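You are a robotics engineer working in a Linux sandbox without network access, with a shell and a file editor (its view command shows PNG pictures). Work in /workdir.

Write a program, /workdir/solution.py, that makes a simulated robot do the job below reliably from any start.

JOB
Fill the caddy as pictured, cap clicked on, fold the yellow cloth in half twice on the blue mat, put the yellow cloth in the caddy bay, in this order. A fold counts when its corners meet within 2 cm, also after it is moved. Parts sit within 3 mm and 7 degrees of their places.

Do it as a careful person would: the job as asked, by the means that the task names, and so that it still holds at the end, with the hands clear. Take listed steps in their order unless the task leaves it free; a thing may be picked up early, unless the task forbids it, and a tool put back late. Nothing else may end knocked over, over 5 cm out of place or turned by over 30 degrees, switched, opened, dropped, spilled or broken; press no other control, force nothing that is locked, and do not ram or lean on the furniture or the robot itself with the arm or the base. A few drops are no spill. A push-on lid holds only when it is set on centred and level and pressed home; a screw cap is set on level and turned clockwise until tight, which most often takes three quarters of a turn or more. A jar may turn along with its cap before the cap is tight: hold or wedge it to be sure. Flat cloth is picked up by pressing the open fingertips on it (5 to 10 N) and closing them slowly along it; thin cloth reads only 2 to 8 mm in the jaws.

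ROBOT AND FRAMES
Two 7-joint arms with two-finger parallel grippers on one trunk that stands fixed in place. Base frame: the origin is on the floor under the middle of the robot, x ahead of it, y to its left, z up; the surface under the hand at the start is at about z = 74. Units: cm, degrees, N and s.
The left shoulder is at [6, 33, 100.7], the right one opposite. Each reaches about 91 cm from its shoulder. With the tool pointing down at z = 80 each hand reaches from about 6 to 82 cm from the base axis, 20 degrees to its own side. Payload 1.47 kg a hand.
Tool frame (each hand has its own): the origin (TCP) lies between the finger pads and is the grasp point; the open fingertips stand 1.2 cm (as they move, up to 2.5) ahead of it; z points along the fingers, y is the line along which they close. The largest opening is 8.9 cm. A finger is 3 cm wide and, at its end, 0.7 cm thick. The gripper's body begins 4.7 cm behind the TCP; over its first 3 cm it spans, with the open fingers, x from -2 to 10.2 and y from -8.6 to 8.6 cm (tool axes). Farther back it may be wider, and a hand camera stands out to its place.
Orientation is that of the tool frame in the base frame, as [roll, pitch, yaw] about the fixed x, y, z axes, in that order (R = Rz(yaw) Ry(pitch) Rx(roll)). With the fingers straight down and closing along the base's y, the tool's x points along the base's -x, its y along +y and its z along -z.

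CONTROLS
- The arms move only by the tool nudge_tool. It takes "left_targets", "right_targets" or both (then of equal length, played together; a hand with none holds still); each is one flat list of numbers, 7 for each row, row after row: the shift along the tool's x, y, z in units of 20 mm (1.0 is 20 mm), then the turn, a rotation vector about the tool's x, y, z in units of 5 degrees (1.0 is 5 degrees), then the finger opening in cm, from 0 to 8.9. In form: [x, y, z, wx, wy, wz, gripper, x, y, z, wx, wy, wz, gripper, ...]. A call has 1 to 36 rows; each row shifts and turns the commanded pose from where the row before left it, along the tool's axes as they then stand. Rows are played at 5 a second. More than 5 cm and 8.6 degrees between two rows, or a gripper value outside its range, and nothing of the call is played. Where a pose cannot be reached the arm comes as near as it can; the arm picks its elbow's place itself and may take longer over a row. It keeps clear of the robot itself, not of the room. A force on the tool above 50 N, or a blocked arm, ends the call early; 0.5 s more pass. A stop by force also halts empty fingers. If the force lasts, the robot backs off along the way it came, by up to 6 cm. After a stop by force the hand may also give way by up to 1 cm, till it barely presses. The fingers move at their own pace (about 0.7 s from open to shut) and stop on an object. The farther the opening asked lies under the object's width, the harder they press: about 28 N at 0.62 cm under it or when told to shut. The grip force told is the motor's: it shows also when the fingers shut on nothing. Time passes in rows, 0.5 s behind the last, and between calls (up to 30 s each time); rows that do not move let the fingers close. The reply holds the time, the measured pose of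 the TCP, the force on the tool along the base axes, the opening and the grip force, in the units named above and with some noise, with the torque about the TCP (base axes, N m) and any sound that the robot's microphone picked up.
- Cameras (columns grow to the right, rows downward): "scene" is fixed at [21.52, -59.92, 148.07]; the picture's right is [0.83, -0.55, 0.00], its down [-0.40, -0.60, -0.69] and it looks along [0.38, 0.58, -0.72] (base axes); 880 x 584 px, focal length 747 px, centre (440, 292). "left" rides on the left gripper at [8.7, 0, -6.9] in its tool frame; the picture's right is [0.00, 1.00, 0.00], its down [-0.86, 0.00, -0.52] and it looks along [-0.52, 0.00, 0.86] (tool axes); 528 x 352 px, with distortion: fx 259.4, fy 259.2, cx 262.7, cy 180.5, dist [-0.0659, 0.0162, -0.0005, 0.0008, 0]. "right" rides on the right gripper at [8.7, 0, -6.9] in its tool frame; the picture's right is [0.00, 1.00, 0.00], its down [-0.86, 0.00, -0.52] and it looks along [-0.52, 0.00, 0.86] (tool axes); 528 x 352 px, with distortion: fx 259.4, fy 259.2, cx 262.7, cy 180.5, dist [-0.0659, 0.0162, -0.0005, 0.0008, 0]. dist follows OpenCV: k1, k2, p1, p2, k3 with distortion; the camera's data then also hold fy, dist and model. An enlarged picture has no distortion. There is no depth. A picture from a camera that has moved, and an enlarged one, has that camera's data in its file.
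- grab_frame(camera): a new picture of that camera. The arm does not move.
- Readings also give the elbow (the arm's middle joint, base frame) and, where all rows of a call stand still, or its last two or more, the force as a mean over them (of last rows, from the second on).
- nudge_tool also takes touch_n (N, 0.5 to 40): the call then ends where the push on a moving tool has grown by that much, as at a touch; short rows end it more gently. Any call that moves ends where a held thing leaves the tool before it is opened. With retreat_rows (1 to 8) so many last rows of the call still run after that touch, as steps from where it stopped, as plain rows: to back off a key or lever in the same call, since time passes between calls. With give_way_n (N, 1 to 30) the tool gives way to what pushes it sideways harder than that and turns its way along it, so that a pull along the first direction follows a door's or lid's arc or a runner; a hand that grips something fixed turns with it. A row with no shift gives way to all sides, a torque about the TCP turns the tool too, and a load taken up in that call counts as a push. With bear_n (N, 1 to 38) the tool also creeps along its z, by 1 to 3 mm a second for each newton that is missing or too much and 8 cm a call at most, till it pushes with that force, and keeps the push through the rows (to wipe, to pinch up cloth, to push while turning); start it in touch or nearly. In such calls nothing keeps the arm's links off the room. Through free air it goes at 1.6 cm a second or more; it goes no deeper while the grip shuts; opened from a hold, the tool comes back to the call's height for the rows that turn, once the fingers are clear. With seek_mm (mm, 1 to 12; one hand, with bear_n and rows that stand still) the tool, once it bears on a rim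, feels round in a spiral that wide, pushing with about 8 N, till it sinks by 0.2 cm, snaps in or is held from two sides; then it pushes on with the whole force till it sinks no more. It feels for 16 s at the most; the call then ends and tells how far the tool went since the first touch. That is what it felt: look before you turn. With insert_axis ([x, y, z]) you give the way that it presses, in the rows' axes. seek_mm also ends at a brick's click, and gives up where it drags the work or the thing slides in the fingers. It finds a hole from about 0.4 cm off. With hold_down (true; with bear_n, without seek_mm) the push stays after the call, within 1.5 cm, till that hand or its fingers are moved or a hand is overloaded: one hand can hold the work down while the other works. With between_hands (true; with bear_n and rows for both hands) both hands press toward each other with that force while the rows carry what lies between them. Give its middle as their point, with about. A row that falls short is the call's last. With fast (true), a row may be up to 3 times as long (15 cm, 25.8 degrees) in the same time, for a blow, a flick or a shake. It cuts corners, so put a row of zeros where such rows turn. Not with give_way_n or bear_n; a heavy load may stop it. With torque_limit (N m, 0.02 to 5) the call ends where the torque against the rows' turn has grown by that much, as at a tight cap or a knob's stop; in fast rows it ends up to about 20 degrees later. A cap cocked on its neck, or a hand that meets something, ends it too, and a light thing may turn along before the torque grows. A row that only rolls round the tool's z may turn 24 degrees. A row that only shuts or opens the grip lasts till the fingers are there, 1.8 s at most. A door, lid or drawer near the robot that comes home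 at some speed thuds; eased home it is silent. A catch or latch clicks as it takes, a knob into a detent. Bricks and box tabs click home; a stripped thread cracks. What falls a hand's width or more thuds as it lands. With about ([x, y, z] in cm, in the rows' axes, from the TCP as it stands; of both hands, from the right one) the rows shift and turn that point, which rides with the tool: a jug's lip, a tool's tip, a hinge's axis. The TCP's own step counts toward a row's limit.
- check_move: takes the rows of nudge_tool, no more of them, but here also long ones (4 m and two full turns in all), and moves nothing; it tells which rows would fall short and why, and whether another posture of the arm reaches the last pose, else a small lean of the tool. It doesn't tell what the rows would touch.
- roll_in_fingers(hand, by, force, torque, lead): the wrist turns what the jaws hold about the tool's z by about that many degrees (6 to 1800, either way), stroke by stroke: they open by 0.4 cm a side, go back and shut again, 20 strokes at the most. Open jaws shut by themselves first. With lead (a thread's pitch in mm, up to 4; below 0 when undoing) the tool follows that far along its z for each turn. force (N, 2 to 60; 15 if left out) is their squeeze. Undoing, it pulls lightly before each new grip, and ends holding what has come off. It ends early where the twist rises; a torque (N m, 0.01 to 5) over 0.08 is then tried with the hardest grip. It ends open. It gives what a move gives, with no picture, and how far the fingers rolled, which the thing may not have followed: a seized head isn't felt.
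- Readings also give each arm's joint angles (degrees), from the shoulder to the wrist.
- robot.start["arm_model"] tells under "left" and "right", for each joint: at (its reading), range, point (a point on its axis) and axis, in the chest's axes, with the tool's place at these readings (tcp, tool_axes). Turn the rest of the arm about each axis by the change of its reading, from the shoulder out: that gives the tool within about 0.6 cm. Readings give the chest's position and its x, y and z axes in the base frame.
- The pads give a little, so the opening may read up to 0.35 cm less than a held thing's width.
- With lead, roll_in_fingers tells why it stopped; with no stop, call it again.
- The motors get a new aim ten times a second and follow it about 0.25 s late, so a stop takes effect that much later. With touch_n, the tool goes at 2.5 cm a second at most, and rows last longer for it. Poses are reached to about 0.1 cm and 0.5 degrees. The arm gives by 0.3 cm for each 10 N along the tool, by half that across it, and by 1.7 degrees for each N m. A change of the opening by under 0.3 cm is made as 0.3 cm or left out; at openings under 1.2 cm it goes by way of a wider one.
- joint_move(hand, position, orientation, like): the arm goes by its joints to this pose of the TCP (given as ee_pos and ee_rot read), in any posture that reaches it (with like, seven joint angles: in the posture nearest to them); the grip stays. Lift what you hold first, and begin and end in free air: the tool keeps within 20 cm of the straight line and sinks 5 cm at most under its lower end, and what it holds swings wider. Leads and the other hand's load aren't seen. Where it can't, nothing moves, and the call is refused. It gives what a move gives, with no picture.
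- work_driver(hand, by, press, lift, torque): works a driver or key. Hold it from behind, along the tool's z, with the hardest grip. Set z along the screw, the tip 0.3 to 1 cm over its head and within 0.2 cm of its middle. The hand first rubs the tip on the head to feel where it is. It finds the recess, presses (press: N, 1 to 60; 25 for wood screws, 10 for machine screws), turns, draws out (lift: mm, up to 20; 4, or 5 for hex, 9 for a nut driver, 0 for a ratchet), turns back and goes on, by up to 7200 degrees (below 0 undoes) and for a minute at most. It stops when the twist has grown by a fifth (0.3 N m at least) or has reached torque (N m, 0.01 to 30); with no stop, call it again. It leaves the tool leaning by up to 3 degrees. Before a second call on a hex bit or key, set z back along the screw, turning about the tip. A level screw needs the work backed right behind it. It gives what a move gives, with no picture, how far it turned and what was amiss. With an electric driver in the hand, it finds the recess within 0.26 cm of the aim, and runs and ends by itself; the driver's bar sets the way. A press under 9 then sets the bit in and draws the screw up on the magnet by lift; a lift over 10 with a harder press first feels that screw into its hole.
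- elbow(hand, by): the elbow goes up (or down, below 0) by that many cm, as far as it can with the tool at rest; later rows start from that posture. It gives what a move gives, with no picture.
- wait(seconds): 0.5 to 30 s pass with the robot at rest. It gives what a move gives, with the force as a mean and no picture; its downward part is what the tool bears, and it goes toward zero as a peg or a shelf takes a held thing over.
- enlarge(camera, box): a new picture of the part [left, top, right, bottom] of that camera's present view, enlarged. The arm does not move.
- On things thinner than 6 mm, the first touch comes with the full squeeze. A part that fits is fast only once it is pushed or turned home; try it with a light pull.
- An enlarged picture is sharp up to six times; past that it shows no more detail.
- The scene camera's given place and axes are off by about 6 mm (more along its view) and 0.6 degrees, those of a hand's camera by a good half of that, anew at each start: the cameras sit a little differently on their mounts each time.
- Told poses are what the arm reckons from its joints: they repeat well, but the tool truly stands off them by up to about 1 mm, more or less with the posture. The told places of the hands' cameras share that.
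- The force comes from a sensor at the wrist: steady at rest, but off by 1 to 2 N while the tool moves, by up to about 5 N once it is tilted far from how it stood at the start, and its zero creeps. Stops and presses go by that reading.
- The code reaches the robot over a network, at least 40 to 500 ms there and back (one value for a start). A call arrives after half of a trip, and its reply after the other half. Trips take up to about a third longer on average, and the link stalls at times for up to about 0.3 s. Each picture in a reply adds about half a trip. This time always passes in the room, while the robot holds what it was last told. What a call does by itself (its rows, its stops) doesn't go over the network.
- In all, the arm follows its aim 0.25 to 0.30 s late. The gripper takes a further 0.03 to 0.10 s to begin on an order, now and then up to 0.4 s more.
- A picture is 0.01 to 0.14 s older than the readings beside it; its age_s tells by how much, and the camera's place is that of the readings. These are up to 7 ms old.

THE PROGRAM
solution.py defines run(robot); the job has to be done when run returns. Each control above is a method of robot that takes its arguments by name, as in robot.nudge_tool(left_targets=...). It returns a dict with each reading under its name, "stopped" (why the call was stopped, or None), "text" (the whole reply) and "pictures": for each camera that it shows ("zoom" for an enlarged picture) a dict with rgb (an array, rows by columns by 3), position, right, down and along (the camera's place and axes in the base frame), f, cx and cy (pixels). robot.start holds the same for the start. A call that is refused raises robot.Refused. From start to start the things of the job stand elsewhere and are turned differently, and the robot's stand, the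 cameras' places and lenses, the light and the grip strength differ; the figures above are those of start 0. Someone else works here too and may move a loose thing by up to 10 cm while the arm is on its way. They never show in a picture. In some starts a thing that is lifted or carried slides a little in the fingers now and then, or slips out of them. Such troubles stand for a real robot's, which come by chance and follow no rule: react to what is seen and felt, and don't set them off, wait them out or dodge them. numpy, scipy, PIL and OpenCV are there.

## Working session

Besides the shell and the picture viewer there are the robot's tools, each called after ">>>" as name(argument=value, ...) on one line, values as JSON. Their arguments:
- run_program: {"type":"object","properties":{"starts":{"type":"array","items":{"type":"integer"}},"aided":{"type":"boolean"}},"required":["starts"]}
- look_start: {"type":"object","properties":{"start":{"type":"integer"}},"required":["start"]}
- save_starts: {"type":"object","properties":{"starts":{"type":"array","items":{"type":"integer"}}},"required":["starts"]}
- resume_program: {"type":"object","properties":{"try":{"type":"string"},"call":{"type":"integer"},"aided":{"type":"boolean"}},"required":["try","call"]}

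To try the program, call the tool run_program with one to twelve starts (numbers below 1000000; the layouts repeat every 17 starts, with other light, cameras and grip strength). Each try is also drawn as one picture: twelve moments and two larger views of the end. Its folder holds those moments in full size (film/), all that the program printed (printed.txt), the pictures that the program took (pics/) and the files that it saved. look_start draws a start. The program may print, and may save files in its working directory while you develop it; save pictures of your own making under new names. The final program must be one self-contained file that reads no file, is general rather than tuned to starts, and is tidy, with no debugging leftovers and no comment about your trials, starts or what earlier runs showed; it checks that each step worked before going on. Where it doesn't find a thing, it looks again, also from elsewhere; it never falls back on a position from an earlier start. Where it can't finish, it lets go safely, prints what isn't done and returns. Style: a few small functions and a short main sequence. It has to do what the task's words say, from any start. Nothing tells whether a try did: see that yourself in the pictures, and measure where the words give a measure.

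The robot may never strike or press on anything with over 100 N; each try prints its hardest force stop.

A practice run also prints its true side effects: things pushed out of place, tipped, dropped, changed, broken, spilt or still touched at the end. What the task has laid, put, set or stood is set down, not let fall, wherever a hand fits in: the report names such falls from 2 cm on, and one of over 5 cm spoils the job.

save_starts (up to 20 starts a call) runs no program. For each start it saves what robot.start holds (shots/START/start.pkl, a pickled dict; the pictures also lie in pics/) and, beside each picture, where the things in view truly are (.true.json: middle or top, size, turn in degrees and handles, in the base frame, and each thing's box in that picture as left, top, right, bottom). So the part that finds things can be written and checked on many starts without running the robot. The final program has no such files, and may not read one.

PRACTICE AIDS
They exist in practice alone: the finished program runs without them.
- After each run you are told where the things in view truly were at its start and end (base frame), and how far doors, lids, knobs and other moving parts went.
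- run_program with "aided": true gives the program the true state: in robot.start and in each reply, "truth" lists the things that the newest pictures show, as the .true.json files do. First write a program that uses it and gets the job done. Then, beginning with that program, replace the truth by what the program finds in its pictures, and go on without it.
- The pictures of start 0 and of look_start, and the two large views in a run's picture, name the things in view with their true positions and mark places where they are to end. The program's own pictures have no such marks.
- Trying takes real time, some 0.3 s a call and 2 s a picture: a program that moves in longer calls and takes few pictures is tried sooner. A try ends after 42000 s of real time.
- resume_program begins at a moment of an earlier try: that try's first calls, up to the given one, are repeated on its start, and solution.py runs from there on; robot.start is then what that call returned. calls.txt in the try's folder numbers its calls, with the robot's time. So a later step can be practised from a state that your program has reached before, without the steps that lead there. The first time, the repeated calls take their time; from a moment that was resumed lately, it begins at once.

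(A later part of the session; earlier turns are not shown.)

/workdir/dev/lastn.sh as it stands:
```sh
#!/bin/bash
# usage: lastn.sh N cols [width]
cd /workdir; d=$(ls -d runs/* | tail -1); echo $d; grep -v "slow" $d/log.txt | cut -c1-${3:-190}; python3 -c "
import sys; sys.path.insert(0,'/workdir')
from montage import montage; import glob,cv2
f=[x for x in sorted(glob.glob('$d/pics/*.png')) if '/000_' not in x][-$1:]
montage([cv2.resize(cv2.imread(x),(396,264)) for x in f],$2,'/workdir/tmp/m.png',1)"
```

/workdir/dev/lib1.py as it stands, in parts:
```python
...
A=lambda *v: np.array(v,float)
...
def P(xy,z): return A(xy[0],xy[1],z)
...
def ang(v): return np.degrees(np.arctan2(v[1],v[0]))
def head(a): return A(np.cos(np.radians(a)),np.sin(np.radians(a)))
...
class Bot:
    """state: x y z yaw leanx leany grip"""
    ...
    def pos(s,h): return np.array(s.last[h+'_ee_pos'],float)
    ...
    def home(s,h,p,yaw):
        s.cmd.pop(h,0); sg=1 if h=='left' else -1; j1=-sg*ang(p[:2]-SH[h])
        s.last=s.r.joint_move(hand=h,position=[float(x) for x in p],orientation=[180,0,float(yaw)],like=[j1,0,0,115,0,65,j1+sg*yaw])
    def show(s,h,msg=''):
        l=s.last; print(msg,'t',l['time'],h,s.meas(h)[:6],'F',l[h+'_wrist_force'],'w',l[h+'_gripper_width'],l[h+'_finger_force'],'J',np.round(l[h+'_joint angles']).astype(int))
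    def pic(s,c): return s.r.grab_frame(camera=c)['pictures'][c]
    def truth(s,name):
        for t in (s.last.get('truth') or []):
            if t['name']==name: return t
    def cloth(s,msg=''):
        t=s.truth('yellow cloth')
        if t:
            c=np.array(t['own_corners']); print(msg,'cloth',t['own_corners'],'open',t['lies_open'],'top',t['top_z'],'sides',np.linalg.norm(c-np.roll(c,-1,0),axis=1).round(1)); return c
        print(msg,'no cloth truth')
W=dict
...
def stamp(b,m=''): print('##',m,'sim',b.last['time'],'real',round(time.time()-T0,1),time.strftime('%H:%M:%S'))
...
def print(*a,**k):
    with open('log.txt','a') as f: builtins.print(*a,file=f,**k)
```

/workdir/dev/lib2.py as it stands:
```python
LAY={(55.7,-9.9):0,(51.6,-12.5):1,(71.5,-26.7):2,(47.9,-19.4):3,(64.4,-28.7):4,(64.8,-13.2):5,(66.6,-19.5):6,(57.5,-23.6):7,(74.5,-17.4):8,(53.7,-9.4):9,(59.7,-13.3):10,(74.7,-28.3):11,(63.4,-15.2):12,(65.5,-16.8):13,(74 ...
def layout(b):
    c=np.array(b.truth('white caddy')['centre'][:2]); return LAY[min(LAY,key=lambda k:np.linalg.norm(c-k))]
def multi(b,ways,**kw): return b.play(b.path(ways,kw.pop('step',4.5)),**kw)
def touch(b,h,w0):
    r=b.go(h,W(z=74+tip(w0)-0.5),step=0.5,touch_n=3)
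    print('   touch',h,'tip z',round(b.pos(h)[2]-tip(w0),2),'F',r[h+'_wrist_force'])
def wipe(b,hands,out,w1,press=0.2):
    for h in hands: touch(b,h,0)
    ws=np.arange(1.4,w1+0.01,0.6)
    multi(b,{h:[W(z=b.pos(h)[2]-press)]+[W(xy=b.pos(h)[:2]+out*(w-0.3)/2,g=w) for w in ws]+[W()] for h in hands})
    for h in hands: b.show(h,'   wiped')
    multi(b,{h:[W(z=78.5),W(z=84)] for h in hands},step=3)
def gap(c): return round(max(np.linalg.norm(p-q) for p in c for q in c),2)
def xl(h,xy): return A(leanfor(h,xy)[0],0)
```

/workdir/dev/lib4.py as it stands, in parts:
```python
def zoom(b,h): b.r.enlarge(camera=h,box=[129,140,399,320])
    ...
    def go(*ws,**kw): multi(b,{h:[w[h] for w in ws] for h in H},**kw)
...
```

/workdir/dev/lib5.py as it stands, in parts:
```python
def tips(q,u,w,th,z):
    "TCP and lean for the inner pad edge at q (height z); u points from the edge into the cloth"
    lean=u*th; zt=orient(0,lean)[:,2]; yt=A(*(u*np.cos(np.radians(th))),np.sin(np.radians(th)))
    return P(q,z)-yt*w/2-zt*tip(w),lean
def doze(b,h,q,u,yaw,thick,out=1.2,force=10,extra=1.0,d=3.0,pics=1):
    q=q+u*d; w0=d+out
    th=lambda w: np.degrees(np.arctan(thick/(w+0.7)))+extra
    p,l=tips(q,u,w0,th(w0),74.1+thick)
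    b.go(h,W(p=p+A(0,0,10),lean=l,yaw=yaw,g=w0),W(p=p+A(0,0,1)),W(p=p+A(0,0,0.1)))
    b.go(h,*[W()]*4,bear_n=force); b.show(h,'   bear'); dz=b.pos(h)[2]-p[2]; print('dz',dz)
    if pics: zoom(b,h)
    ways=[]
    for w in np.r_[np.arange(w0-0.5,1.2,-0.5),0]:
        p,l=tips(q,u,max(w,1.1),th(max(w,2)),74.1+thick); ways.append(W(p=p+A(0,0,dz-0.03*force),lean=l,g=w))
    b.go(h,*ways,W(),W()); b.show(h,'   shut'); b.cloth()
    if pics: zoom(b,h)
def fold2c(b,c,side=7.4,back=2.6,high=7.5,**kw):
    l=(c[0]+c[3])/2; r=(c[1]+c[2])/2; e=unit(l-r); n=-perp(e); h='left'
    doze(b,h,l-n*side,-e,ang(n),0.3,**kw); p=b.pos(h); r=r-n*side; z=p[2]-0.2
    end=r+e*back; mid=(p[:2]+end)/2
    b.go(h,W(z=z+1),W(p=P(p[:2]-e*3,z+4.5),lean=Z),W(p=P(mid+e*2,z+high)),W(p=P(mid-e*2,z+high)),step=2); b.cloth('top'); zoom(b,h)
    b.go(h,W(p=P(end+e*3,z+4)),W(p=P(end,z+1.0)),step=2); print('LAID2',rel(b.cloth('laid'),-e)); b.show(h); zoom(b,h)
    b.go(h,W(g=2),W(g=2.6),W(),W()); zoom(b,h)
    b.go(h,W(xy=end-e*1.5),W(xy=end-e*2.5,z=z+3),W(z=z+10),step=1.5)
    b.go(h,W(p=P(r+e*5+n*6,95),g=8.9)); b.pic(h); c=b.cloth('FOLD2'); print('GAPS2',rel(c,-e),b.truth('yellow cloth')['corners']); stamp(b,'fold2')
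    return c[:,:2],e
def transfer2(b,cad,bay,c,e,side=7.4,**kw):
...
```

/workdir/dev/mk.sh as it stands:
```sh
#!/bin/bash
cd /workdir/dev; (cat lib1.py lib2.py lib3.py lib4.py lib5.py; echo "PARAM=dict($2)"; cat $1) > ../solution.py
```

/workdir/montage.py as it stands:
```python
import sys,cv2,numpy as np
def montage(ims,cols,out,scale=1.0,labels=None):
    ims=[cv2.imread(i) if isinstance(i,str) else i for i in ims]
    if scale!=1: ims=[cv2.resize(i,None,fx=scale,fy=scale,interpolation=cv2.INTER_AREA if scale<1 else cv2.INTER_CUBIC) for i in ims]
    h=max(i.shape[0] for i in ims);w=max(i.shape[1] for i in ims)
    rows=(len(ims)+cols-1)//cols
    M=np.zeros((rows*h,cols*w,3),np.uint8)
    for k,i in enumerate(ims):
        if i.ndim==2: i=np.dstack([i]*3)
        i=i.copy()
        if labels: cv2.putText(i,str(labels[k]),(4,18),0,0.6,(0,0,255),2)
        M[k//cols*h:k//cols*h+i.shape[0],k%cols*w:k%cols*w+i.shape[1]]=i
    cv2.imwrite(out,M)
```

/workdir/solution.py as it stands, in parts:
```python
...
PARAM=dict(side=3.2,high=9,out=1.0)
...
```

View /workdir/tmp/m.png

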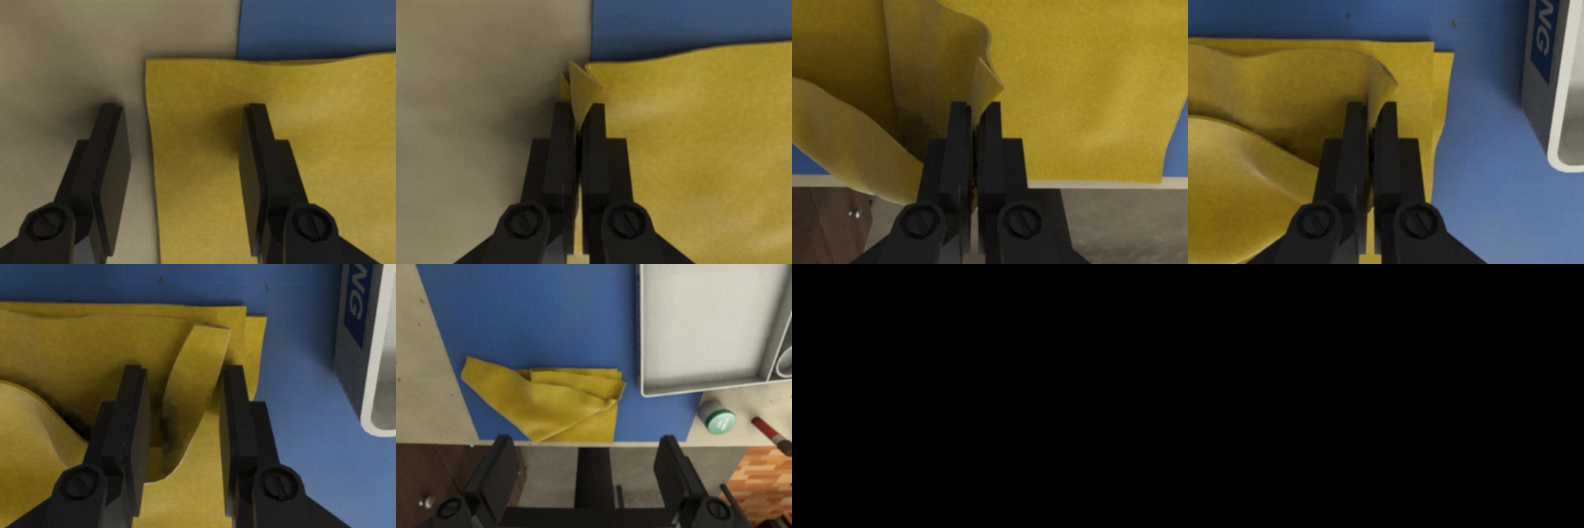

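```bash
cd /workdir; for r in 015_start8 016_start16 017_start16 018_start16 019_start16 020_start16 021_start16 022_start5 023_start16 024_start16; do echo "== $r"; grep -h "PARAM\|MOVED\|LAID\|GAPS2\|GAPS3\|^hanging\|^over\|^pinched\|^pressed" runs/$r/log.txt | tail -12 | cut -c1-175; done
```

```text
== 015_start8
== 016_start16
== 017_start16
PARAM {'w0': 4, 'force': 15, 'depth': 1.9}
pinched cloth [[56.1, 37.1, 74.7], [56.4, 10.9, 74.3], [56.1, 10.2, 74.2], [55.9, 36.8, 74.2]] open 0.47 top 76.2 sides [26.2  0.8 26.6  0.6]
MOVED [-1.42  1.6   1.4  -1.23] widths 0.53 0.44
hanging cloth [[54.9, 36.7, 75.6], [55.0, 32.5, 75.5], [53.0, 29.1, 74.2], [52.2, 29.9, 74.2]] open 0.09 top 90.2 sides [4.2 4.2 1.1 7.4]
GAPS2 7.47
== 018_start16
PARAM {'w0': 6, 'force': 10, 'depth': 2.1, 'hang': 14}
pinched cloth [[56.5, 35.4, 74.8], [56.5, 11.9, 74.3], [56.1, 10.8, 74.2], [56.3, 35.1, 74.2]] open 0.42 top 77.1 sides [23.5  1.2 24.3  0.7]
MOVED [-3.14  2.6   2.   -2.94] widths 0.53 0.76
hanging cloth [[55.4, 35.0, 75.9], [55.5, 31.2, 75.9], [54.3, 34.0, 74.3], [55.1, 34.2, 75.9]] open 0.07 top 90.3 sides [3.8 3.4 1.8 0.9]
GAPS2 2.87
== 019_start16
PARAM {}
pinched cloth [[55.8, 36.1, 74.7], [56.0, 11.6, 74.3], [55.5, 10.6, 74.2], [55.8, 35.6, 74.2]] open 0.43 top 77.1 sides [24.5  1.1 25.   0.7]
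MOVED [-2.41  2.32  1.82 -2.42] widths 1.15 0.39 lengths [12.76 11.73 12.71 12.26]
hanging cloth [[54.1, 10.1, 75.9], [55.7, 5.5, 77.2], [52.1, 7.2, 74.2], [51.5, 7.8, 74.2]] open 0.08 top 91.8 sides [5.  5.  0.8 3.9]
GAPS2 along [-0.59 -0.88  1.82 -0.35] across [-1.62 -2.03  0.97  2.69] gap 4.75 q [48.25 24.1 ] [[38.8, 12.8, 75.0], [52.3, 8.9, 74.2], [55.7, 25.9, 75.0], [41.2, 26.0, 75.7]]
pressed cloth [[54.8, 11.4, 74.2], [55.2, 11.7, 74.3], [52.3, 8.9, 74.2], [50.5, 11.0, 74.2]] open 0.28 top 76.4 sides [0.5 4.  2.8 4.3]
pinched cloth [[54.8, 11.8, 74.2], [55.2, 12.0, 74.2], [52.2, 9.3, 74.2], [50.4, 11.4, 74.2]] open 0.26 top 76.8 sides [0.4 4.  2.8 4.4]
MOVED [-0.4 -0.3 -0.4 -0.4] along [-0.62 -0.8   1.79 -0.37] across [-1.67 -2.08  1.01  2.74] gap 4.84
hanging cloth [[54.7, 21.6, 85.5], [55.1, 17.5, 87.6], [50.7, 14.4, 78.4], [43.0, 18.9, 78.4]] open 0.15 top 101.2 sides [ 4.6 10.7  8.9 13.9]
over cloth [[74.3, -5.7, 74.6], [75.5, -5.5, 76.7], [81.1, -10.3, 74.3], [72.5, -16.6, 75.5]] open 0.14 top 91.3 sides [ 2.4  7.8 10.7 11.1]
GAPS3 along [-0.44 -2.28  5.96 -3.25] across [-3.44 -5.81  1.95  7.31] gap 13.15 [[63.0, -17.0, 75.9], [79.3, -16.3, 75.9], [81.8, -11.4, 74.4], [60.9, -2.0, 75.5]]
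== 020_start16
PARAM {}
pinched cloth [[55.9, 36.1, 74.7], [56.2, 11.7, 74.3], [55.8, 11.1, 74.2], [55.8, 35.7, 74.2]] open 0.43 top 77.1 sides [24.4  0.7 24.6  0.6]
MOVED [-2.42  2.41  2.31 -2.32] widths 1.2 0.44
MOVED [-5.37  5.24  5.03 -5.28] [(1.15, 23.5), (0.44, 23.8)]
== 021_start16
PARAM {'w0': 5.5, 'force': 10, 'd': 0.1}
pinched cloth [[56.4, 35.9, 74.7], [56.4, 12.0, 74.3], [56.0, 10.8, 74.2], [56.1, 35.7, 74.2]] open 0.44 top 76.8 sides [23.9  1.3 24.9  0.6]
MOVED [-2.63  2.7   2.   -2.33] widths 0.44 1.08 lengths [12.06 11.82 13.   11.88]
hanging cloth [[57.2, 7.7, 78.0], [57.4, 3.8, 79.1], [57.1, 6.9, 76.8], [55.5, 7.1, 76.7]] open 0.07 top 92.2 sides [4.1 3.9 1.6 2.2]
GAPS2 along [-0.87 -0.82  1.13  0.55] across [-0.28 -1.48 -0.21  1.97] gap 3.72 q [48.25 24.1 ] [[41.6, 10.2, 74.6], [54.8, 9.7, 74.2], [55.3, 25.7, 75.7], [41.3, 26.3, 74.7]]
pressed cloth [[54.8, 11.7, 74.2], [56.0, 11.6, 74.2], [54.8, 9.7, 74.2], [52.6, 10.2, 74.4]] open 0.27 top 76.5 sides [1.2 2.2 2.3 2.7]
pinched cloth [[54.5, 12.0, 74.2], [55.7, 11.8, 74.2], [54.4, 9.9, 74.2], [52.2, 10.5, 74.3]] open 0.25 top 78.1 sides [1.2 2.3 2.3 2.7]
MOVED [-0.31 -0.21 -0.21 -0.31] along [-0.94 -0.7   1.16  0.48] across [-0.33 -1.53 -0.16  2.02] gap 3.73
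hanging cloth [[58.1, 19.1, 87.9], [53.1, 15.4, 87.5], [56.2, 17.7, 86.7], [56.5, 18.3, 87.0]] open 0.11 top 101.9 sides [6.2 3.9 0.7 2. ]
over cloth [[72.8, -3.9, 76.1], [78.9, -7.1, 76.2], [77.1, -4.4, 75.0], [75.2, -4.2, 75.4]] open 0.11 top 91.0 sides [6.9 3.5 2.  2.5]
GAPS3 along [ 0.33  1.62  1.19 -3.14] across [ 0.14 -0.28 -1.77  1.91] gap 5.69 [[61.5, -1.9, 75.7], [62.4, -16.0, 74.5], [76.3, -15.8, 74.8], [75.3, -1.1, 74.6]]
== 022_start5
pinched cloth [[57.9, 28.3, 74.6], [57.5, 2.5, 74.4], [57.2, 2.1, 74.2], [57.7, 28.3, 74.2]] open 0.47 top 76.2 sides [25.8  0.5 26.2  0.4]
MOVED [-1.8  1.6  1.6 -1.7] widths 0.21 0.35 lengths [13.  12.8 13.2 13. ]
hanging cloth [[57.0, -0.2, 77.1], [57.1, -5.4, 77.6], [54.1, -2.6, 74.6], [53.4, -1.0, 74.3]] open 0.08 top 91.7 sides [5.2 5.1 1.8 4.6]
LAID2 along [-0.97 -0.67  1.32  0.32] across [-2.13 -1.93  1.78  2.28] gap 4.59
GAPS2 along [-1.1 -0.5  1.3  0.3] across [-2.05 -1.85  1.65  2.25] gap 4.52 q [49.75 14.27] [[41.7, 2.0, 74.2], [56.8, 1.2, 74.4], [57.6, 15.3, 75.6], [42.9, 15.8, 75.9]]
pressed cloth [[57.0, 1.8, 74.2], [56.8, 1.3, 74.3], [53.2, -0.6, 74.2], [52.7, 0.4, 74.2]] open 0.27 top 76.6 sides [0.5 4.1 1.1 4.5]
pinched cloth [[56.8, 1.4, 74.2], [56.8, 1.1, 74.4], [53.1, -1.1, 74.2], [52.6, 0.0, 74.2]] open 0.26 top 76.8 sides [0.4 4.3 1.2 4.4]
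MOVED [0.4 0.2 0.5 0.4] along [-1.05 -0.75  1.45  0.35] across [-1.98 -1.98  1.73  2.23] gap 4.47
hanging cloth [[55.9, 10.8, 85.9], [55.4, 8.3, 86.0], [47.9, 2.5, 78.1], [41.5, 10.5, 77.9]] open 0.13 top 101.0 sides [ 2.6 12.3 10.2 16.5]
over cloth [[66.1, -27.1, 74.1], [63.9, -27.6, 74.1], [57.1, -32.3, 74.3], [54.3, -24.1, 74.1]] open 0.13 top 89.3 sides [ 2.3  8.3  8.7 12.2]
LAID3 along [-2.61 -2.05  4.86 -0.2 ] across [-6.21 -5.24  1.78  9.68] gap 16.07
GAPS3 along [-2.61 -2.05  4.86 -0.2 ] across [-6.21 -5.24  1.78  9.68] gap 16.07 [[48.8, -21.5, 75.4], [60.3, -28.2, 74.1], [69.3, -7.3, 75.7], [59.2, -6.8, 75.7]]
== 023_start16
PARAM {'w0': 6, 'force': 25, 'd': 0.05}
pinched cloth [[56.5, 35.5, 74.8], [56.1, 12.0, 74.3], [55.8, 11.1, 74.2], [56.2, 35.1, 74.2]] open 0.41 top 77.0 sides [23.5  1.  24.   0.8]
MOVED [-3.04  2.71  2.31 -2.94] widths 0.44 0.44 lengths [11.91 11.56 12.45 11.52]
hanging cloth [[56.3, 10.1, 78.1], [56.5, 3.2, 78.7], [53.8, 4.8, 76.4], [55.3, 8.2, 77.8]] open 0.09 top 92.4 sides [6.9 3.9 4.  2.2]
LAID2 along [-1.36  0.43  1.54 -0.61] across [-1.1  -0.74  1.61  0.23] gap 3.97
GAPS2 along [-1.34  0.35  1.57 -0.58] across [-1.07 -0.71  1.53  0.25] gap 3.91 q [48.35 24.1 ] [[42.0, 12.6, 75.1], [55.7, 12.5, 74.2], [56.4, 27.4, 74.3], [41.8, 27.9, 75.0]
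== 024_start16
PARAM {}
pressed cloth [[56.0, 14.2, 74.2], [55.7, 12.4, 74.2], [53.4, 11.2, 74.2], [54.7, 13.4, 74.4]] open 0.27 top 76.6 sides [1.8 2.6 2.6 1.5]
pinched cloth [[56.5, 15.0, 74.2], [56.4, 13.1, 74.2], [54.3, 11.9, 74.2], [55.3, 14.2, 74.4]] open 0.24 top 77.8 sides [1.9 2.4 2.5 1.5]
MOVED [-0.78 -0.67 -0.67 -0.78] along [-1.42  0.48  1.6  -0.66] across [-0.93 -0.76  1.38  0.3 ] gap 3.80
hanging cloth [[53.6, 23.2, 85.5], [55.9, 19.7, 87.9], [52.8, 19.7, 85.8], [52.4, 20.8, 86.0]] open 0.1 top 102.6 sides [4.8 3.7 1.2 2.7]
over cloth [[55.4, -9.6, 74.1], [51.5, -11.2, 74.8], [51.9, -8.1, 74.1], [52.8, -7.8, 74.1]] open 0.11 top 91.1 sides [4.3 3.2 0.9 3.2]
LAID3 along [ 0.13 -0.93  0.73  0.07] across [ 0.25 -2.02  0.13  1.65] gap 3.81
GAPS3 along [ 0.08 -0.78  0.68  0.02] across [ 0.25 -2.03  0.13  1.65] gap 3.77 [[58.2, -12.9, 74.7], [73.0, -16.5, 74.5], [76.0, -4.3, 75.4], [61.4, -1.3, 75.3]]
```

```bash
cd /workdir; python3 - <<'EOF'
s=open('dev/lib5.py').read()
a=s.index('def doze'); b=s.index('def fold2c')
s=s[:a]+'''def doze(b,h,q,u,yaw,thick,out=1.0,force=22,extra=0.3,d=4.8,pics=1):
    q=q+u*d; w0=d+out
    th=lambda w: np.degrees(np.arctan(thick/(w+0.7)))+extra
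    p,l=tips(q,u,w0,th(w0),74.1+thick)
    b.go(h,W(p=p+A(0,0,10),lean=l,yaw=yaw,g=w0),W(p=p+A(0,0,1)),W(p=p+A(0,0,-0.1)))
    b.go(h,*[W()]*4,bear_n=force); b.show(h,'   bear'); dz=b.pos(h)[2]-p[2]; print('dz',dz,'torque',b.last[h+'_wrist_torque'])
    if pics: zoom(b,h)
    ways=[]
    for w in np.r_[np.arange(w0-0.5,1.2,-0.5),0]:
        p,l=tips(q,u,max(w,0.8),th(max(w,1.4)),74.1+thick); ways.append(W(p=p+A(0,0,dz-0.03*force),lean=l,g=w))
    if pics>1:
        k=len(ways)-3; b.go(h,*ways[:k]); ways=ways[k:]; b.show(h,'   half'); print('torque',b.last[h+'_wrist_torque']); zoom(b,h)
    b.go(h,*ways,W(),W()); b.show(h,'   shut'); b.cloth()
    if pics: zoom(b,h)
'''+s[b:]
s=s.replace("doze(b,h,l-n*side,-e,ang(n),0.3,**kw); p=b.pos(h); r=r-n*side; z=p[2]-0.2","doze(b,h,l-n*side,-e,ang(n),0.26,**kw); p=b.pos(h); r=r-n*side; z=p[2]-0.2")
open('dev/lib5.py','w').write(s)
EOF
cat > dev/e19.py <<'EOF'
def shove(b,h,q,v,yaw,force=20):
    b.go(h,W(p=P(q,84),yaw=yaw,g=1.2,lean=Z),W(z=77.5),W(z=76.6))
    b.go(h,W(),W(),W(),W(),W(xy=q+v),step=1.5,bear_n=force); b.go(h,W(z=82)); return b.cloth('shoved')[:,:2]
def run(robot):
    b=Bot(robot); stamp(b); b.go('left',W()); print('PARAM',PARAM); c=b.cloth()[:,:2]
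    cad=b.truth('white caddy') or dict(centre=[74.5,-17.4],yaw=-172); bay=b.truth('caddy bay') or dict(top=[74.0,-13.9])
    c=shove(b,'left',(c[0]+c[3])/2-A(7,1.3),A(0,3.3),0)
    c,e=fold2c(b,c,**PARAM)
    if gap(c)<3: transfer2(b,cad,bay,c,e,side=5.3,pics=2)
EOF
dev/mk.sh e19.py "side=5.3,high=7,back=4.6,pics=2"
```

```text
(no output)
```

>>> resume_program(try="014_start8", call=32, aided=true)

```text
start 8: the program ran to its end; ended at 147 s after 37 calls; force stops 0; side effects: none; picture: runs/029_start8/film.png
truly, at the start (base frame, cm): white caddy middle [74.5, -17.4, 75.4], turned -172.0 degrees; screen spray middle [60.0, -42.5, 79.3], turned 134.0 degrees; dust brush middle [56.6, -29.3, 78.4], turned -128.0 degrees; swab tube middle [53.4, -40.6, 78.0], turned -23.0 degrees; cleaning putty pot middle [58.9, -19.3, 76.1], turned -179.0 degrees; spray cap middle [83.0, -37.7, 75.4], turned 76.0 degrees; yellow cloth middle [74.4, 23.8, 75.7], its own corners [[79.6, 29.6, 74.7], [70.9, 26.5, 74.1], [64.3, 13.8, 74.2], [85.1, 21.1, 74.2]], 29% lying open; blue mat top [70.2, 3.5, 74.1], turned -90.0 degrees; caddy bay top [74.0, -13.9, 74.6], turned -172.0 degrees; white charging lead middle [62.6, -51.5, 74.2]; wide white plug middle [74.0, -48.8, 74.4], turned -90.0 degrees
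truly, at the end (base frame, cm): white caddy middle [74.5, -17.4, 75.4], turned -172.0 degrees; screen spray middle [60.0, -42.5, 79.3], turned 134.0 degrees; dust brush middle [56.6, -29.3, 78.4], turned -128.0 degrees; cleaning putty pot middle [58.9, -19.3, 76.1], turned -179.0 degrees; spray cap middle [83.0, -37.7, 75.4], turned 76.0 degrees; yellow cloth middle [72.0, -12.7, 75.2], its own corners [[65.0, -19.4, 76.9], [66.4, -20.2, 74.6], [66.3, -19.9, 74.6], [66.1, -20.1, 77.5]], 26% lying open; blue mat top [70.2, 3.5, 74.1], turned -90.0 degrees; caddy bay top [74.0, -13.9, 74.6], turned -172.0 degrees; caddy leaflet middle [99.9, 1.4, 87.3], turned -90.0 degrees; wide white plug middle [74.0, -48.8, 74.4], turned -90.0 degrees; blue cased phone middle [88.2, -50.1, 78.9], turned -90.0 degrees; white charging lead middle [62.6, -51.5, 74.2]; slim white plug middle [74.0, -54.2, 74.4], turned -90.0 degrees
```

```bash
cd /workdir; dev/lastn.sh 13 5
```

```text
runs/029_start8
##  sim 87.8 real 7.3 16:09:29
PARAM {'side': 5.3, 'high': 7, 'back': 4.6, 'pics': 2}
 cloth [[66.0, 26.9, 74.2], [66.5, -2.1, 74.3], [66.1, -2.9, 74.2], [65.9, 26.5, 74.1]] open 0.52 top 75.2 sides [29.   0.9 29.4  0.4]
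  SHORT left 1.51 [15.5, 24.4, -11.5, 113.4, 6.5, 42.9, 0.1] ['time: 94.3', 'left_gripper_width: 1.16', 'left_finger_force: 0.0', 'right_gripper_width: 3.48', 'right_finger_force: 0.1']
shoved cloth [[66.5, 29.6, 74.3], [66.3, 0.1, 74.3], [65.8, -0.7, 74.2], [66.4, 29.1, 74.1]] open 0.51 top 75.3 sides [29.5  0.9 29.8  0.5]
   bear t 97.6 left [61.45 27.68 76.18 -0.3   0.19 -2.6 ] F [-6.4, 2.8, 20.6] w 6.04 6.6 J [ 12  33  -8 108  11  39  -4]
dz -0.17022728681503452 torque [0.09, 0.38, 0.11]
  SHORT left 0.93 [12.1, 33.0, -7.0, 107.4, 12.7, 39.4, -3.9] ['time: 100.5', 'left_gripper_width: 2.44', 'left_finger_force: 3.1', 'right_gripper_width: 3.48', 'right_finger_force: 0.1']
   half t 100.5 left [61.65 26.35 76.57 -0.42  0.57 -4.3 ] F [-2.5, 6.5, 28.8] w 2.44 3.1 J [ 12  33  -7 107  13  39  -4]
torque [0.41, 0.48, -0.13]
  SHORT left 1.46 [10.2, 32.9, -5.6, 107.5, 14.7, 39.3, -6.0] ['time: 103.0', 'left_gripper_width: 1.0', 'left_finger_force: 26.7', 'right_gripper_width: 3.48', 'right_finger_force: 0.0']
   shut t 103.0 left [61.71 26.49 76.59 -0.04  0.7  -6.3 ] F [-2.3, 14.7, 28.3] w 1.0 26.7 J [ 10  33  -6 108  15  39  -6]
 cloth [[65.7, 29.0, 74.4], [66.6, 1.6, 74.3], [66.1, 0.8, 74.2], [66.0, 28.4, 74.9]] open 0.48 top 76.0 sides [27.4  0.9 27.6  0.8]
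  SHORT left 1.27 [25.9, 31.2, -7.2, 99.3, 5.1, 49.7, 15.8] ['time: 106.0', 'left_gripper_width: 0.68', 'left_finger_force: 17.1', 'right_gripper_width: 3.48', 'right_finger_force: 0.0']
top cloth [[64.4, 16.0, 80.3], [66.6, 1.6, 74.3], [66.1, 0.8, 74.2], [64.1, 15.8, 79.4]] open 0.31 top 82.1 sides [15.8  0.9 16.   1. ]
laid cloth [[64.8, 6.5, 75.6], [66.6, 1.5, 74.3], [66.1, 0.7, 74.2], [64.9, 6.3, 75.0]] open 0.24 top 77.3 sides [5.5 0.9 5.8 0.6]
LAID2 along [-2.74  2.24  3.04 -2.54] across [ 0.84 -1.03 -0.54  0.73] gap 5.94
 t 108.3 left [60.8   4.33 77.37 -0.6   0.1  -0.2 ] F [-0.1, 0.1, 0.4] w 0.68 17.3 J [32 42 -5 90  5 48 24]
FOLD2 cloth [[65.3, -0.7, 74.8], [66.7, 1.5, 74.3], [66.1, 0.7, 74.2], [65.5, 1.3, 76.1]] open 0.26 top 77.3 sides [2.7 1.  2.1 2.4]
GAPS2 along [ 1.41 -0.81 -0.   -0.59] across [ 0.58 -0.79 -0.2   0.41] gap 2.61 [[51.8, 14.9, 75.5], [52.3, 0.7, 76.0], [65.3, -0.7, 74.8], [66.4, 14.9, 75.5]]
## fold2 sim 114.4 real 248.3 16:13:30
   bear t 126.7 right [60.79  2.6  76.39 -1.29  0.3   4.29] F [-8.6, -7.3, 19.3] w 6.08 7.5 J [29 48  4 81  0 48 33]
dz -0.09940313557184766 torque [-0.67, 0.34, -0.2]
  SHORT right 1.16 [25.4, 48.0, 8.0, 82.4, 4.0, 44.0, 28.5] ['time: 129.6', 'left_gripper_width: 8.88', 'left_finger_force: 0.0', 'right_gripper_width: 2.41', 'right_finger_force: 2.6']
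   half t 129.6 right [61.45  3.81 76.93 -0.74  0.74 10.59] F [-0.5, -9.1, 26.3] w 2.41 2.6 J [25 48  8 82  4 44 28]
torque [-0.54, 0.44, 0.13]
  SHORT right 1.24 [22.2, 47.5, 11.1, 85.0, 6.9, 40.0, 24.9] ['time: 132.1', 'left_gripper_width: 8.88', 'left_finger_force: 0.1', 'right_gripper_width: 0.88', 'right_finger_force: 24.2']
   shut t 132.1 right [61.57  4.07 76.83 -0.79  1.02 14.99] F [-1.2, -12.9, 24.7] w 0.88 24.2 J [22 48 11 85  7 40 25]
 cloth [[64.6, 1.6, 76.4], [66.2, 2.1, 75.1], [65.4, 1.8, 74.7], [66.2, 3.3, 78.6]] open 0.23 top 78.6 sides [2.1 0.9 4.3 3.2]
  SHORT right 13.33 [38.2, 67.6, 2.5, 23.2, -1.5, 88.6, 40.1] ['time: 134.8', 'left_gripper_width: 8.88', 'left_finger_force: 0.0', 'right_gripper_width: 0.81', 'right_finger_force: 22.6', '
hanging cloth [[64.6, 9.3, 89.7], [65.9, 9.4, 88.4], [65.5, 9.3, 87.4], [66.1, 12.3, 91.5]] open 0.07 top 91.5 sides [1.8 1.1 5.1 3.8]
   hang t 134.8 right [61.38 11.87 89.67 -0.9  -0.08  1.  ] F [0.0, -0.2, 0.1] w 0.81 22.6 J [38 68  2 23 -2 89 40]
over cloth [[79.3, -14.8, 88.0], [78.6, -16.1, 87.4], [78.9, -15.6, 86.5], [80.6, -17.9, 91.5]] open 0.1 top 91.6 sides [1.6 1.1 5.8 4.9]
laid cloth [[67.1, -16.9, 76.9], [66.9, -18.6, 76.0], [66.6, -18.8, 75.8], [70.1, -19.4, 80.1]] open 0.22 top 80.1 sides [1.9 0.4 5.6 5. ]
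LAID3 along [ 0.35  0.79  1.12 -2.26] across [ 1.59 -0.06 -0.22 -1.31] gap 3.91
BAY cloth [[65.0, -19.4, 76.9], [66.4, -20.2, 74.6], [66.3, -19.9, 74.6], [66.1, -20.1, 77.5]] open 0.26 top 77.5 sides [2.8 0.3 2.9 1.4]
GAPS3 along [ 0.87 -0.4  -0.35 -0.12] across [ 0.63 -0.36 -0.05 -0.22] gap 1.61 [[63.8, -6.0, 75.6], [65.0, -19.4, 76.9], [79.9, -18.8, 76.0], [78.1, -4.4, 76.1]]
## bay sim 146.3 real 517.0 16:17:59
```

View /workdir/tmp/m.png

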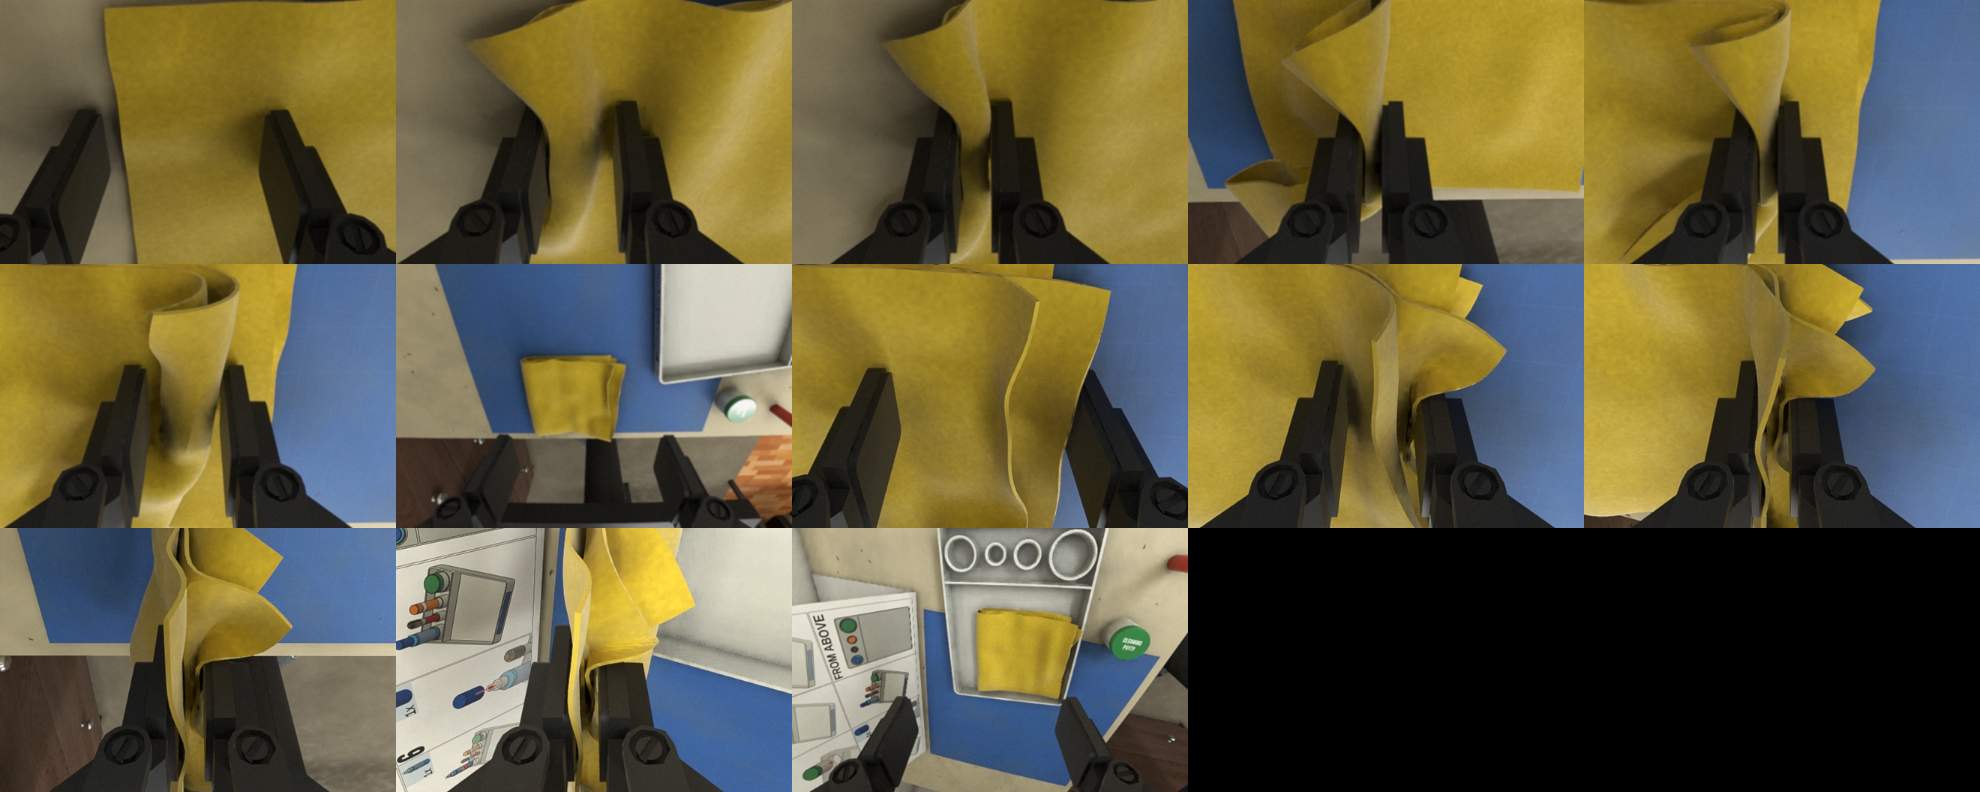

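```bash
cd /workdir; cat > dev/e20.py <<'EOF'
import json
def run(robot):
    b=Bot(robot); stamp(b); h='right'; cad=b.truth('white caddy'); c=np.array(cad['centre'][:2]); d=head(cad['yaw']+90); s=c+d*9.8
    print(json.dumps(robot.start['truth'])); print(robot.start.keys()); print(robot.start['arm_model'])
    b.go('left',W(p=A(35,40,104)))
    b.home(h,A(50,-15,100),0); stamp(b)
    for yaw,z in((0,92),(90,92),(-90,92),(0,100)):
        b.go(h,W(p=P(s-head(yaw)*3,z),yaw=yaw)); b.pic(h); b.r.enlarge(camera=h,box=[114,10,414,210])
    stamp(b)
    for n in('screen spray','spray cap','dust brush'):
        t=[t for t in robot.start['truth'] if t['name']==n][0]; p=np.array(t['centre'][:2])
        b.go(h,W(p=P(p+A(3,0),92),yaw=0)); b.pic(h); b.r.enlarge(camera=h,box=[164,100,364,300])
    stamp(b)
    b.r.enlarge(camera='scene',box=[480,40,760,320]); b.r.enlarge(camera='scene',box=[400,400,600,560])
EOF
dev/mk.sh e20.py ""
```

```text
(no output)
```

>>> run_program(starts=[0], aided=true)

```text
start 0: the program ran to its end; ended at 32 s after 25 calls; force stops 0; side effects: none; picture: runs/030_start0/film.png
truly, at the start (base frame, cm): white caddy middle [55.7, -9.9, 75.4], turned 7.0 degrees; screen spray middle [49.9, -32.0, 79.3], turned -61.0 degrees; dust brush middle [41.4, -20.9, 78.4], turned -99.0 degrees; swab tube middle [66.6, -30.2, 78.0], turned 61.0 degrees; cleaning putty pot middle [38.6, -13.2, 76.1], turned -60.0 degrees; spray cap middle [43.7, -30.2, 75.4], turned -171.0 degrees; yellow cloth middle [59.8, 38.2, 75.8], its own corners [[63.3, 43.2, 74.1], [55.2, 40.1, 74.1], [53.0, 28.9, 74.2], [70.9, 39.2, 74.1]], 27% lying open; blue mat top [55.2, 13.5, 74.1], turned -90.0 degrees; caddy bay top [56.1, -13.3, 74.5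], turned 7.0 degrees; white charging lead middle [47.6, -41.5, 74.2]; wide white plug middle [59.0, -38.8, 74.4], turned -90.0 degrees
truly, at the end (base frame, cm): white caddy middle [55.7, -9.9, 75.4], turned 7.0 degrees; screen spray middle [49.9, -32.0, 79.3], turned -61.0 degrees; dust brush middle [41.4, -20.9, 78.4], turned -99.0 degrees; swab tube middle [66.6, -30.2, 78.0], turned 61.0 degrees; cleaning putty pot middle [38.6, -13.2, 76.1], turned -60.0 degrees; spray cap middle [43.7, -30.2, 75.4], turned -171.0 degrees; yellow cloth middle [59.8, 38.2, 75.8], its own corners [[63.3, 43.2, 74.1], [55.2, 40.1, 74.1], [53.0, 28.9, 74.2], [70.9, 39.2, 74.1]], 27% lying open; blue mat top [55.2, 13.5, 74.1], turned -90.0 degrees; caddy bay top [56.1, -13.3, 74.5], turned 7.0 degrees; white charging lead middle [47.6, -41.5, 74.2]; wide white plug middle [59.0, -38.8, 74.4], turned -90.0 degrees; slim white plug middle [59.0, -44.2, 74.4], turned -90.0 degrees; black charging lead middle [47.6, -52.5, 74.2]; blue cased phone middle [73.2, -40.1, 78.9], turned -90.0 degrees; red cased phone middle [73.2, -50.5, 78.9], turned -90.0 degrees
```

```bash
cd /workdir; dev/lastn.sh 16 4 1500; ls runs/030*/pics
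```

```text
runs/030_start0
##  sim 0.0 real 0.1 16:19:41
[{"name": "white caddy", "centre": [55.7, -9.9, 75.4], "size": [19.6, 26.6, 2.6], "yaw": 7.0, "tilt": 1, "foot_top_z": [74.0, 76.9]}, {"name": "screen spray", "centre": [49.9, -32.0, 79.3], "size": [3.4, 3.4, 10.6], "yaw": -61.0, "tilt": 0, "foot_top_z": [74.0, 84.6]}, {"name": "dust brush", "centre": [41.4, -20.9, 78.4], "size": [2.1, 2.1, 8.8], "yaw": -99.0, "tilt": 0, "foot_top_z": [74.0, 82.8]}, {"name": "swab tube", "centre": [66.6, -30.2, 78.0], "size": [2.6, 2.6, 8.0], "yaw": 61.0, "tilt": 0, "foot_top_z": [74.0, 82.0]}, {"name": "cleaning putty pot", "centre": [38.6, -13.2, 76.1], "size": [4.7, 4.7, 4.2], "yaw": -60.0, "tilt": 0, "foot_top_z": [74.0, 78.2]}, {"name": "spray cap", "centre": [43.7, -30.2, 75.4], "size": [2.6, 2.6, 2.8], "yaw": -171.0, "tilt": 0, "foot_top_z": [74.0, 76.8]}, {"name": "yellow cloth", "centre": [59.8, 38.2, 75.8], "corners": [[53.0, 28.9, 74.2], [59.7, 26.3, 76.8], [70.9, 39.2, 74.1], [56.4, 46.8, 75.3]], "top_z": 80.2, "own_corners": [[63.3, 43.2, 74.1], [55.2, 40.1, 74.1], [53.0, 28.9, 74.2], [70.9, 39.2, 74.1]], "lies_open": 0.27}, {"name": "blue mat", "top": [55.2, 13.5, 74.1], "size": [41.0, 38.0], "yaw": -90.0}, {"name": "caddy bay", "top": [56.1, -13.3, 74.5], "size": [18.8, 18.8], "yaw": 7.0}, {"name": "white charging lead", "centre": [47.6, -41.5, 74.2], "corners": [[40.2, -39.3, 74.2], [40.2, -43.5, 74.2], [57.2, -44.2, 74.4], [56.9, -38.8, 74.4]], "top_z": 74.4}, {"name": "wide white plug", "centre": [59.0, -38.8, 74.4], "size":
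dict_keys(['stopped', 'text', 'time', 'left_ee_pos', 'left_ee_rot', 'left_wrist_force', 'left_wrist_torque', 'left_gripper_width', 'left_finger_force', 'left_joint angles', 'left_elbow', 'right_ee_pos', 'right_ee_rot', 'right_wrist_force', 'right_wrist_torque', 'right_gripper_width', 'right_finger_force', 'right_joint angles', 'right_elbow', 'chest position', 'chest axes', 'truth', 'pictures', 'arm_model'])
{'left': {'at': [38.58, -19.48, -15.52, 123.34, -5.28, 75.51, -154.76], 'range': [[-175.0, 175.0], [-116.0, 118.0], [-175.0, 175.0], [-3.0, 181.0], [-175.0, 175.0], [-95.0, 178.0], [-175.0, 175.0]], 'point': [[6.0, 33.0, 0.0], [6.0, 33.0, 0.0], [-1.64, 39.09, 27.62], [2.97, 37.22, 29.31], [35.01, 22.9, 28.23], [35.01, 22.9, 28.23], [41.89, 19.66, 18.53]], 'axis': [[0.0, 0.0, -1.0], [0.6236, 0.7817, 0.0], [0.2607, -0.2079, -0.9428], [0.4037, 0.9105, -0.0892], [-0.8759, 0.4128, 0.2498], [0.4263, 0.9046, -0.0001], [-0.0003, 0.0003, 1.0]], 'slides': [False, False, False, False, False, False, False], 'tcp': [41.9, 19.65, 3.55], 'tool_axes': [[-1.0, -0.0001, -0.0003], [-0.0001, 1.0, -0.0003], [0.0003, -0.0003, -1.0]]}, 'right': {'at': [83.39, -16.97, -49.68, 113.93, -13.17, 77.59, -142.16], 'range': [[-175.0, 175.0], [-116.0, 118.0], [-175.0, 175.0], [-3.0, 181.0], [-175.0, 175.0], [-95.0, 178.0], [-175.0, 175.0]], 'point': [[6.0, -33.0, 0.0], [6.0, -33.0, 0.0], [5.02, -41.5, 28.02], [9.37, -38.73, 29.02], [38.14, -18.6, 29.01], [38.14, -18.6, 29.01], [44.13, -13.93, 19.31]], 'axis': [[0.0, 0.0, 1.0], [-0.9934, 0.115, 0.0], [-0.0336, -0.29, 0.9564], [-0.5589, 0.7988, 0.2226], [0.771, 0.5994, -0.2153], [-0.6138, 0.7895, 0.0001], [-0.0004, -0.0002, -1.0]], 'slides': [False, False, False, False, False, False, False], 'tcp': [44.13, -13.94, 4.33], 'tool_axes': [[-1.0, -0.0004,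 0.0004], [-0.0004, 1.0, -0.0002], [-0.0004, -0.0002, -1.0]]}}
##  sim 6.6 real 11.0 16:19:52
##  sim 23.6 real 46.4 16:20:27
##  sim 30.6 real 63.9 16:20:45
000_left.json
000_left.png
000_right.json
000_right.png
000_scene.json
000_scene.png
005_right.json
005_right.png
006_zoom.json
006_zoom.png
009_right.json
009_right.png
010_zoom.json
010_zoom.png
013_right.json
013_right.png
014_zoom.json
014_zoom.png
016_right.json
016_right.png
017_zoom.json
017_zoom.png
020_right.json
020_right.png
021_zoom.json
021_zoom.png
023_right.json
023_right.png
024_zoom.json
024_zoom.png
026_right.json
026_right.png
027_zoom.json
027_zoom.png
028_zoom.json
028_zoom.png
029_zoom.json
029_zoom.png
```

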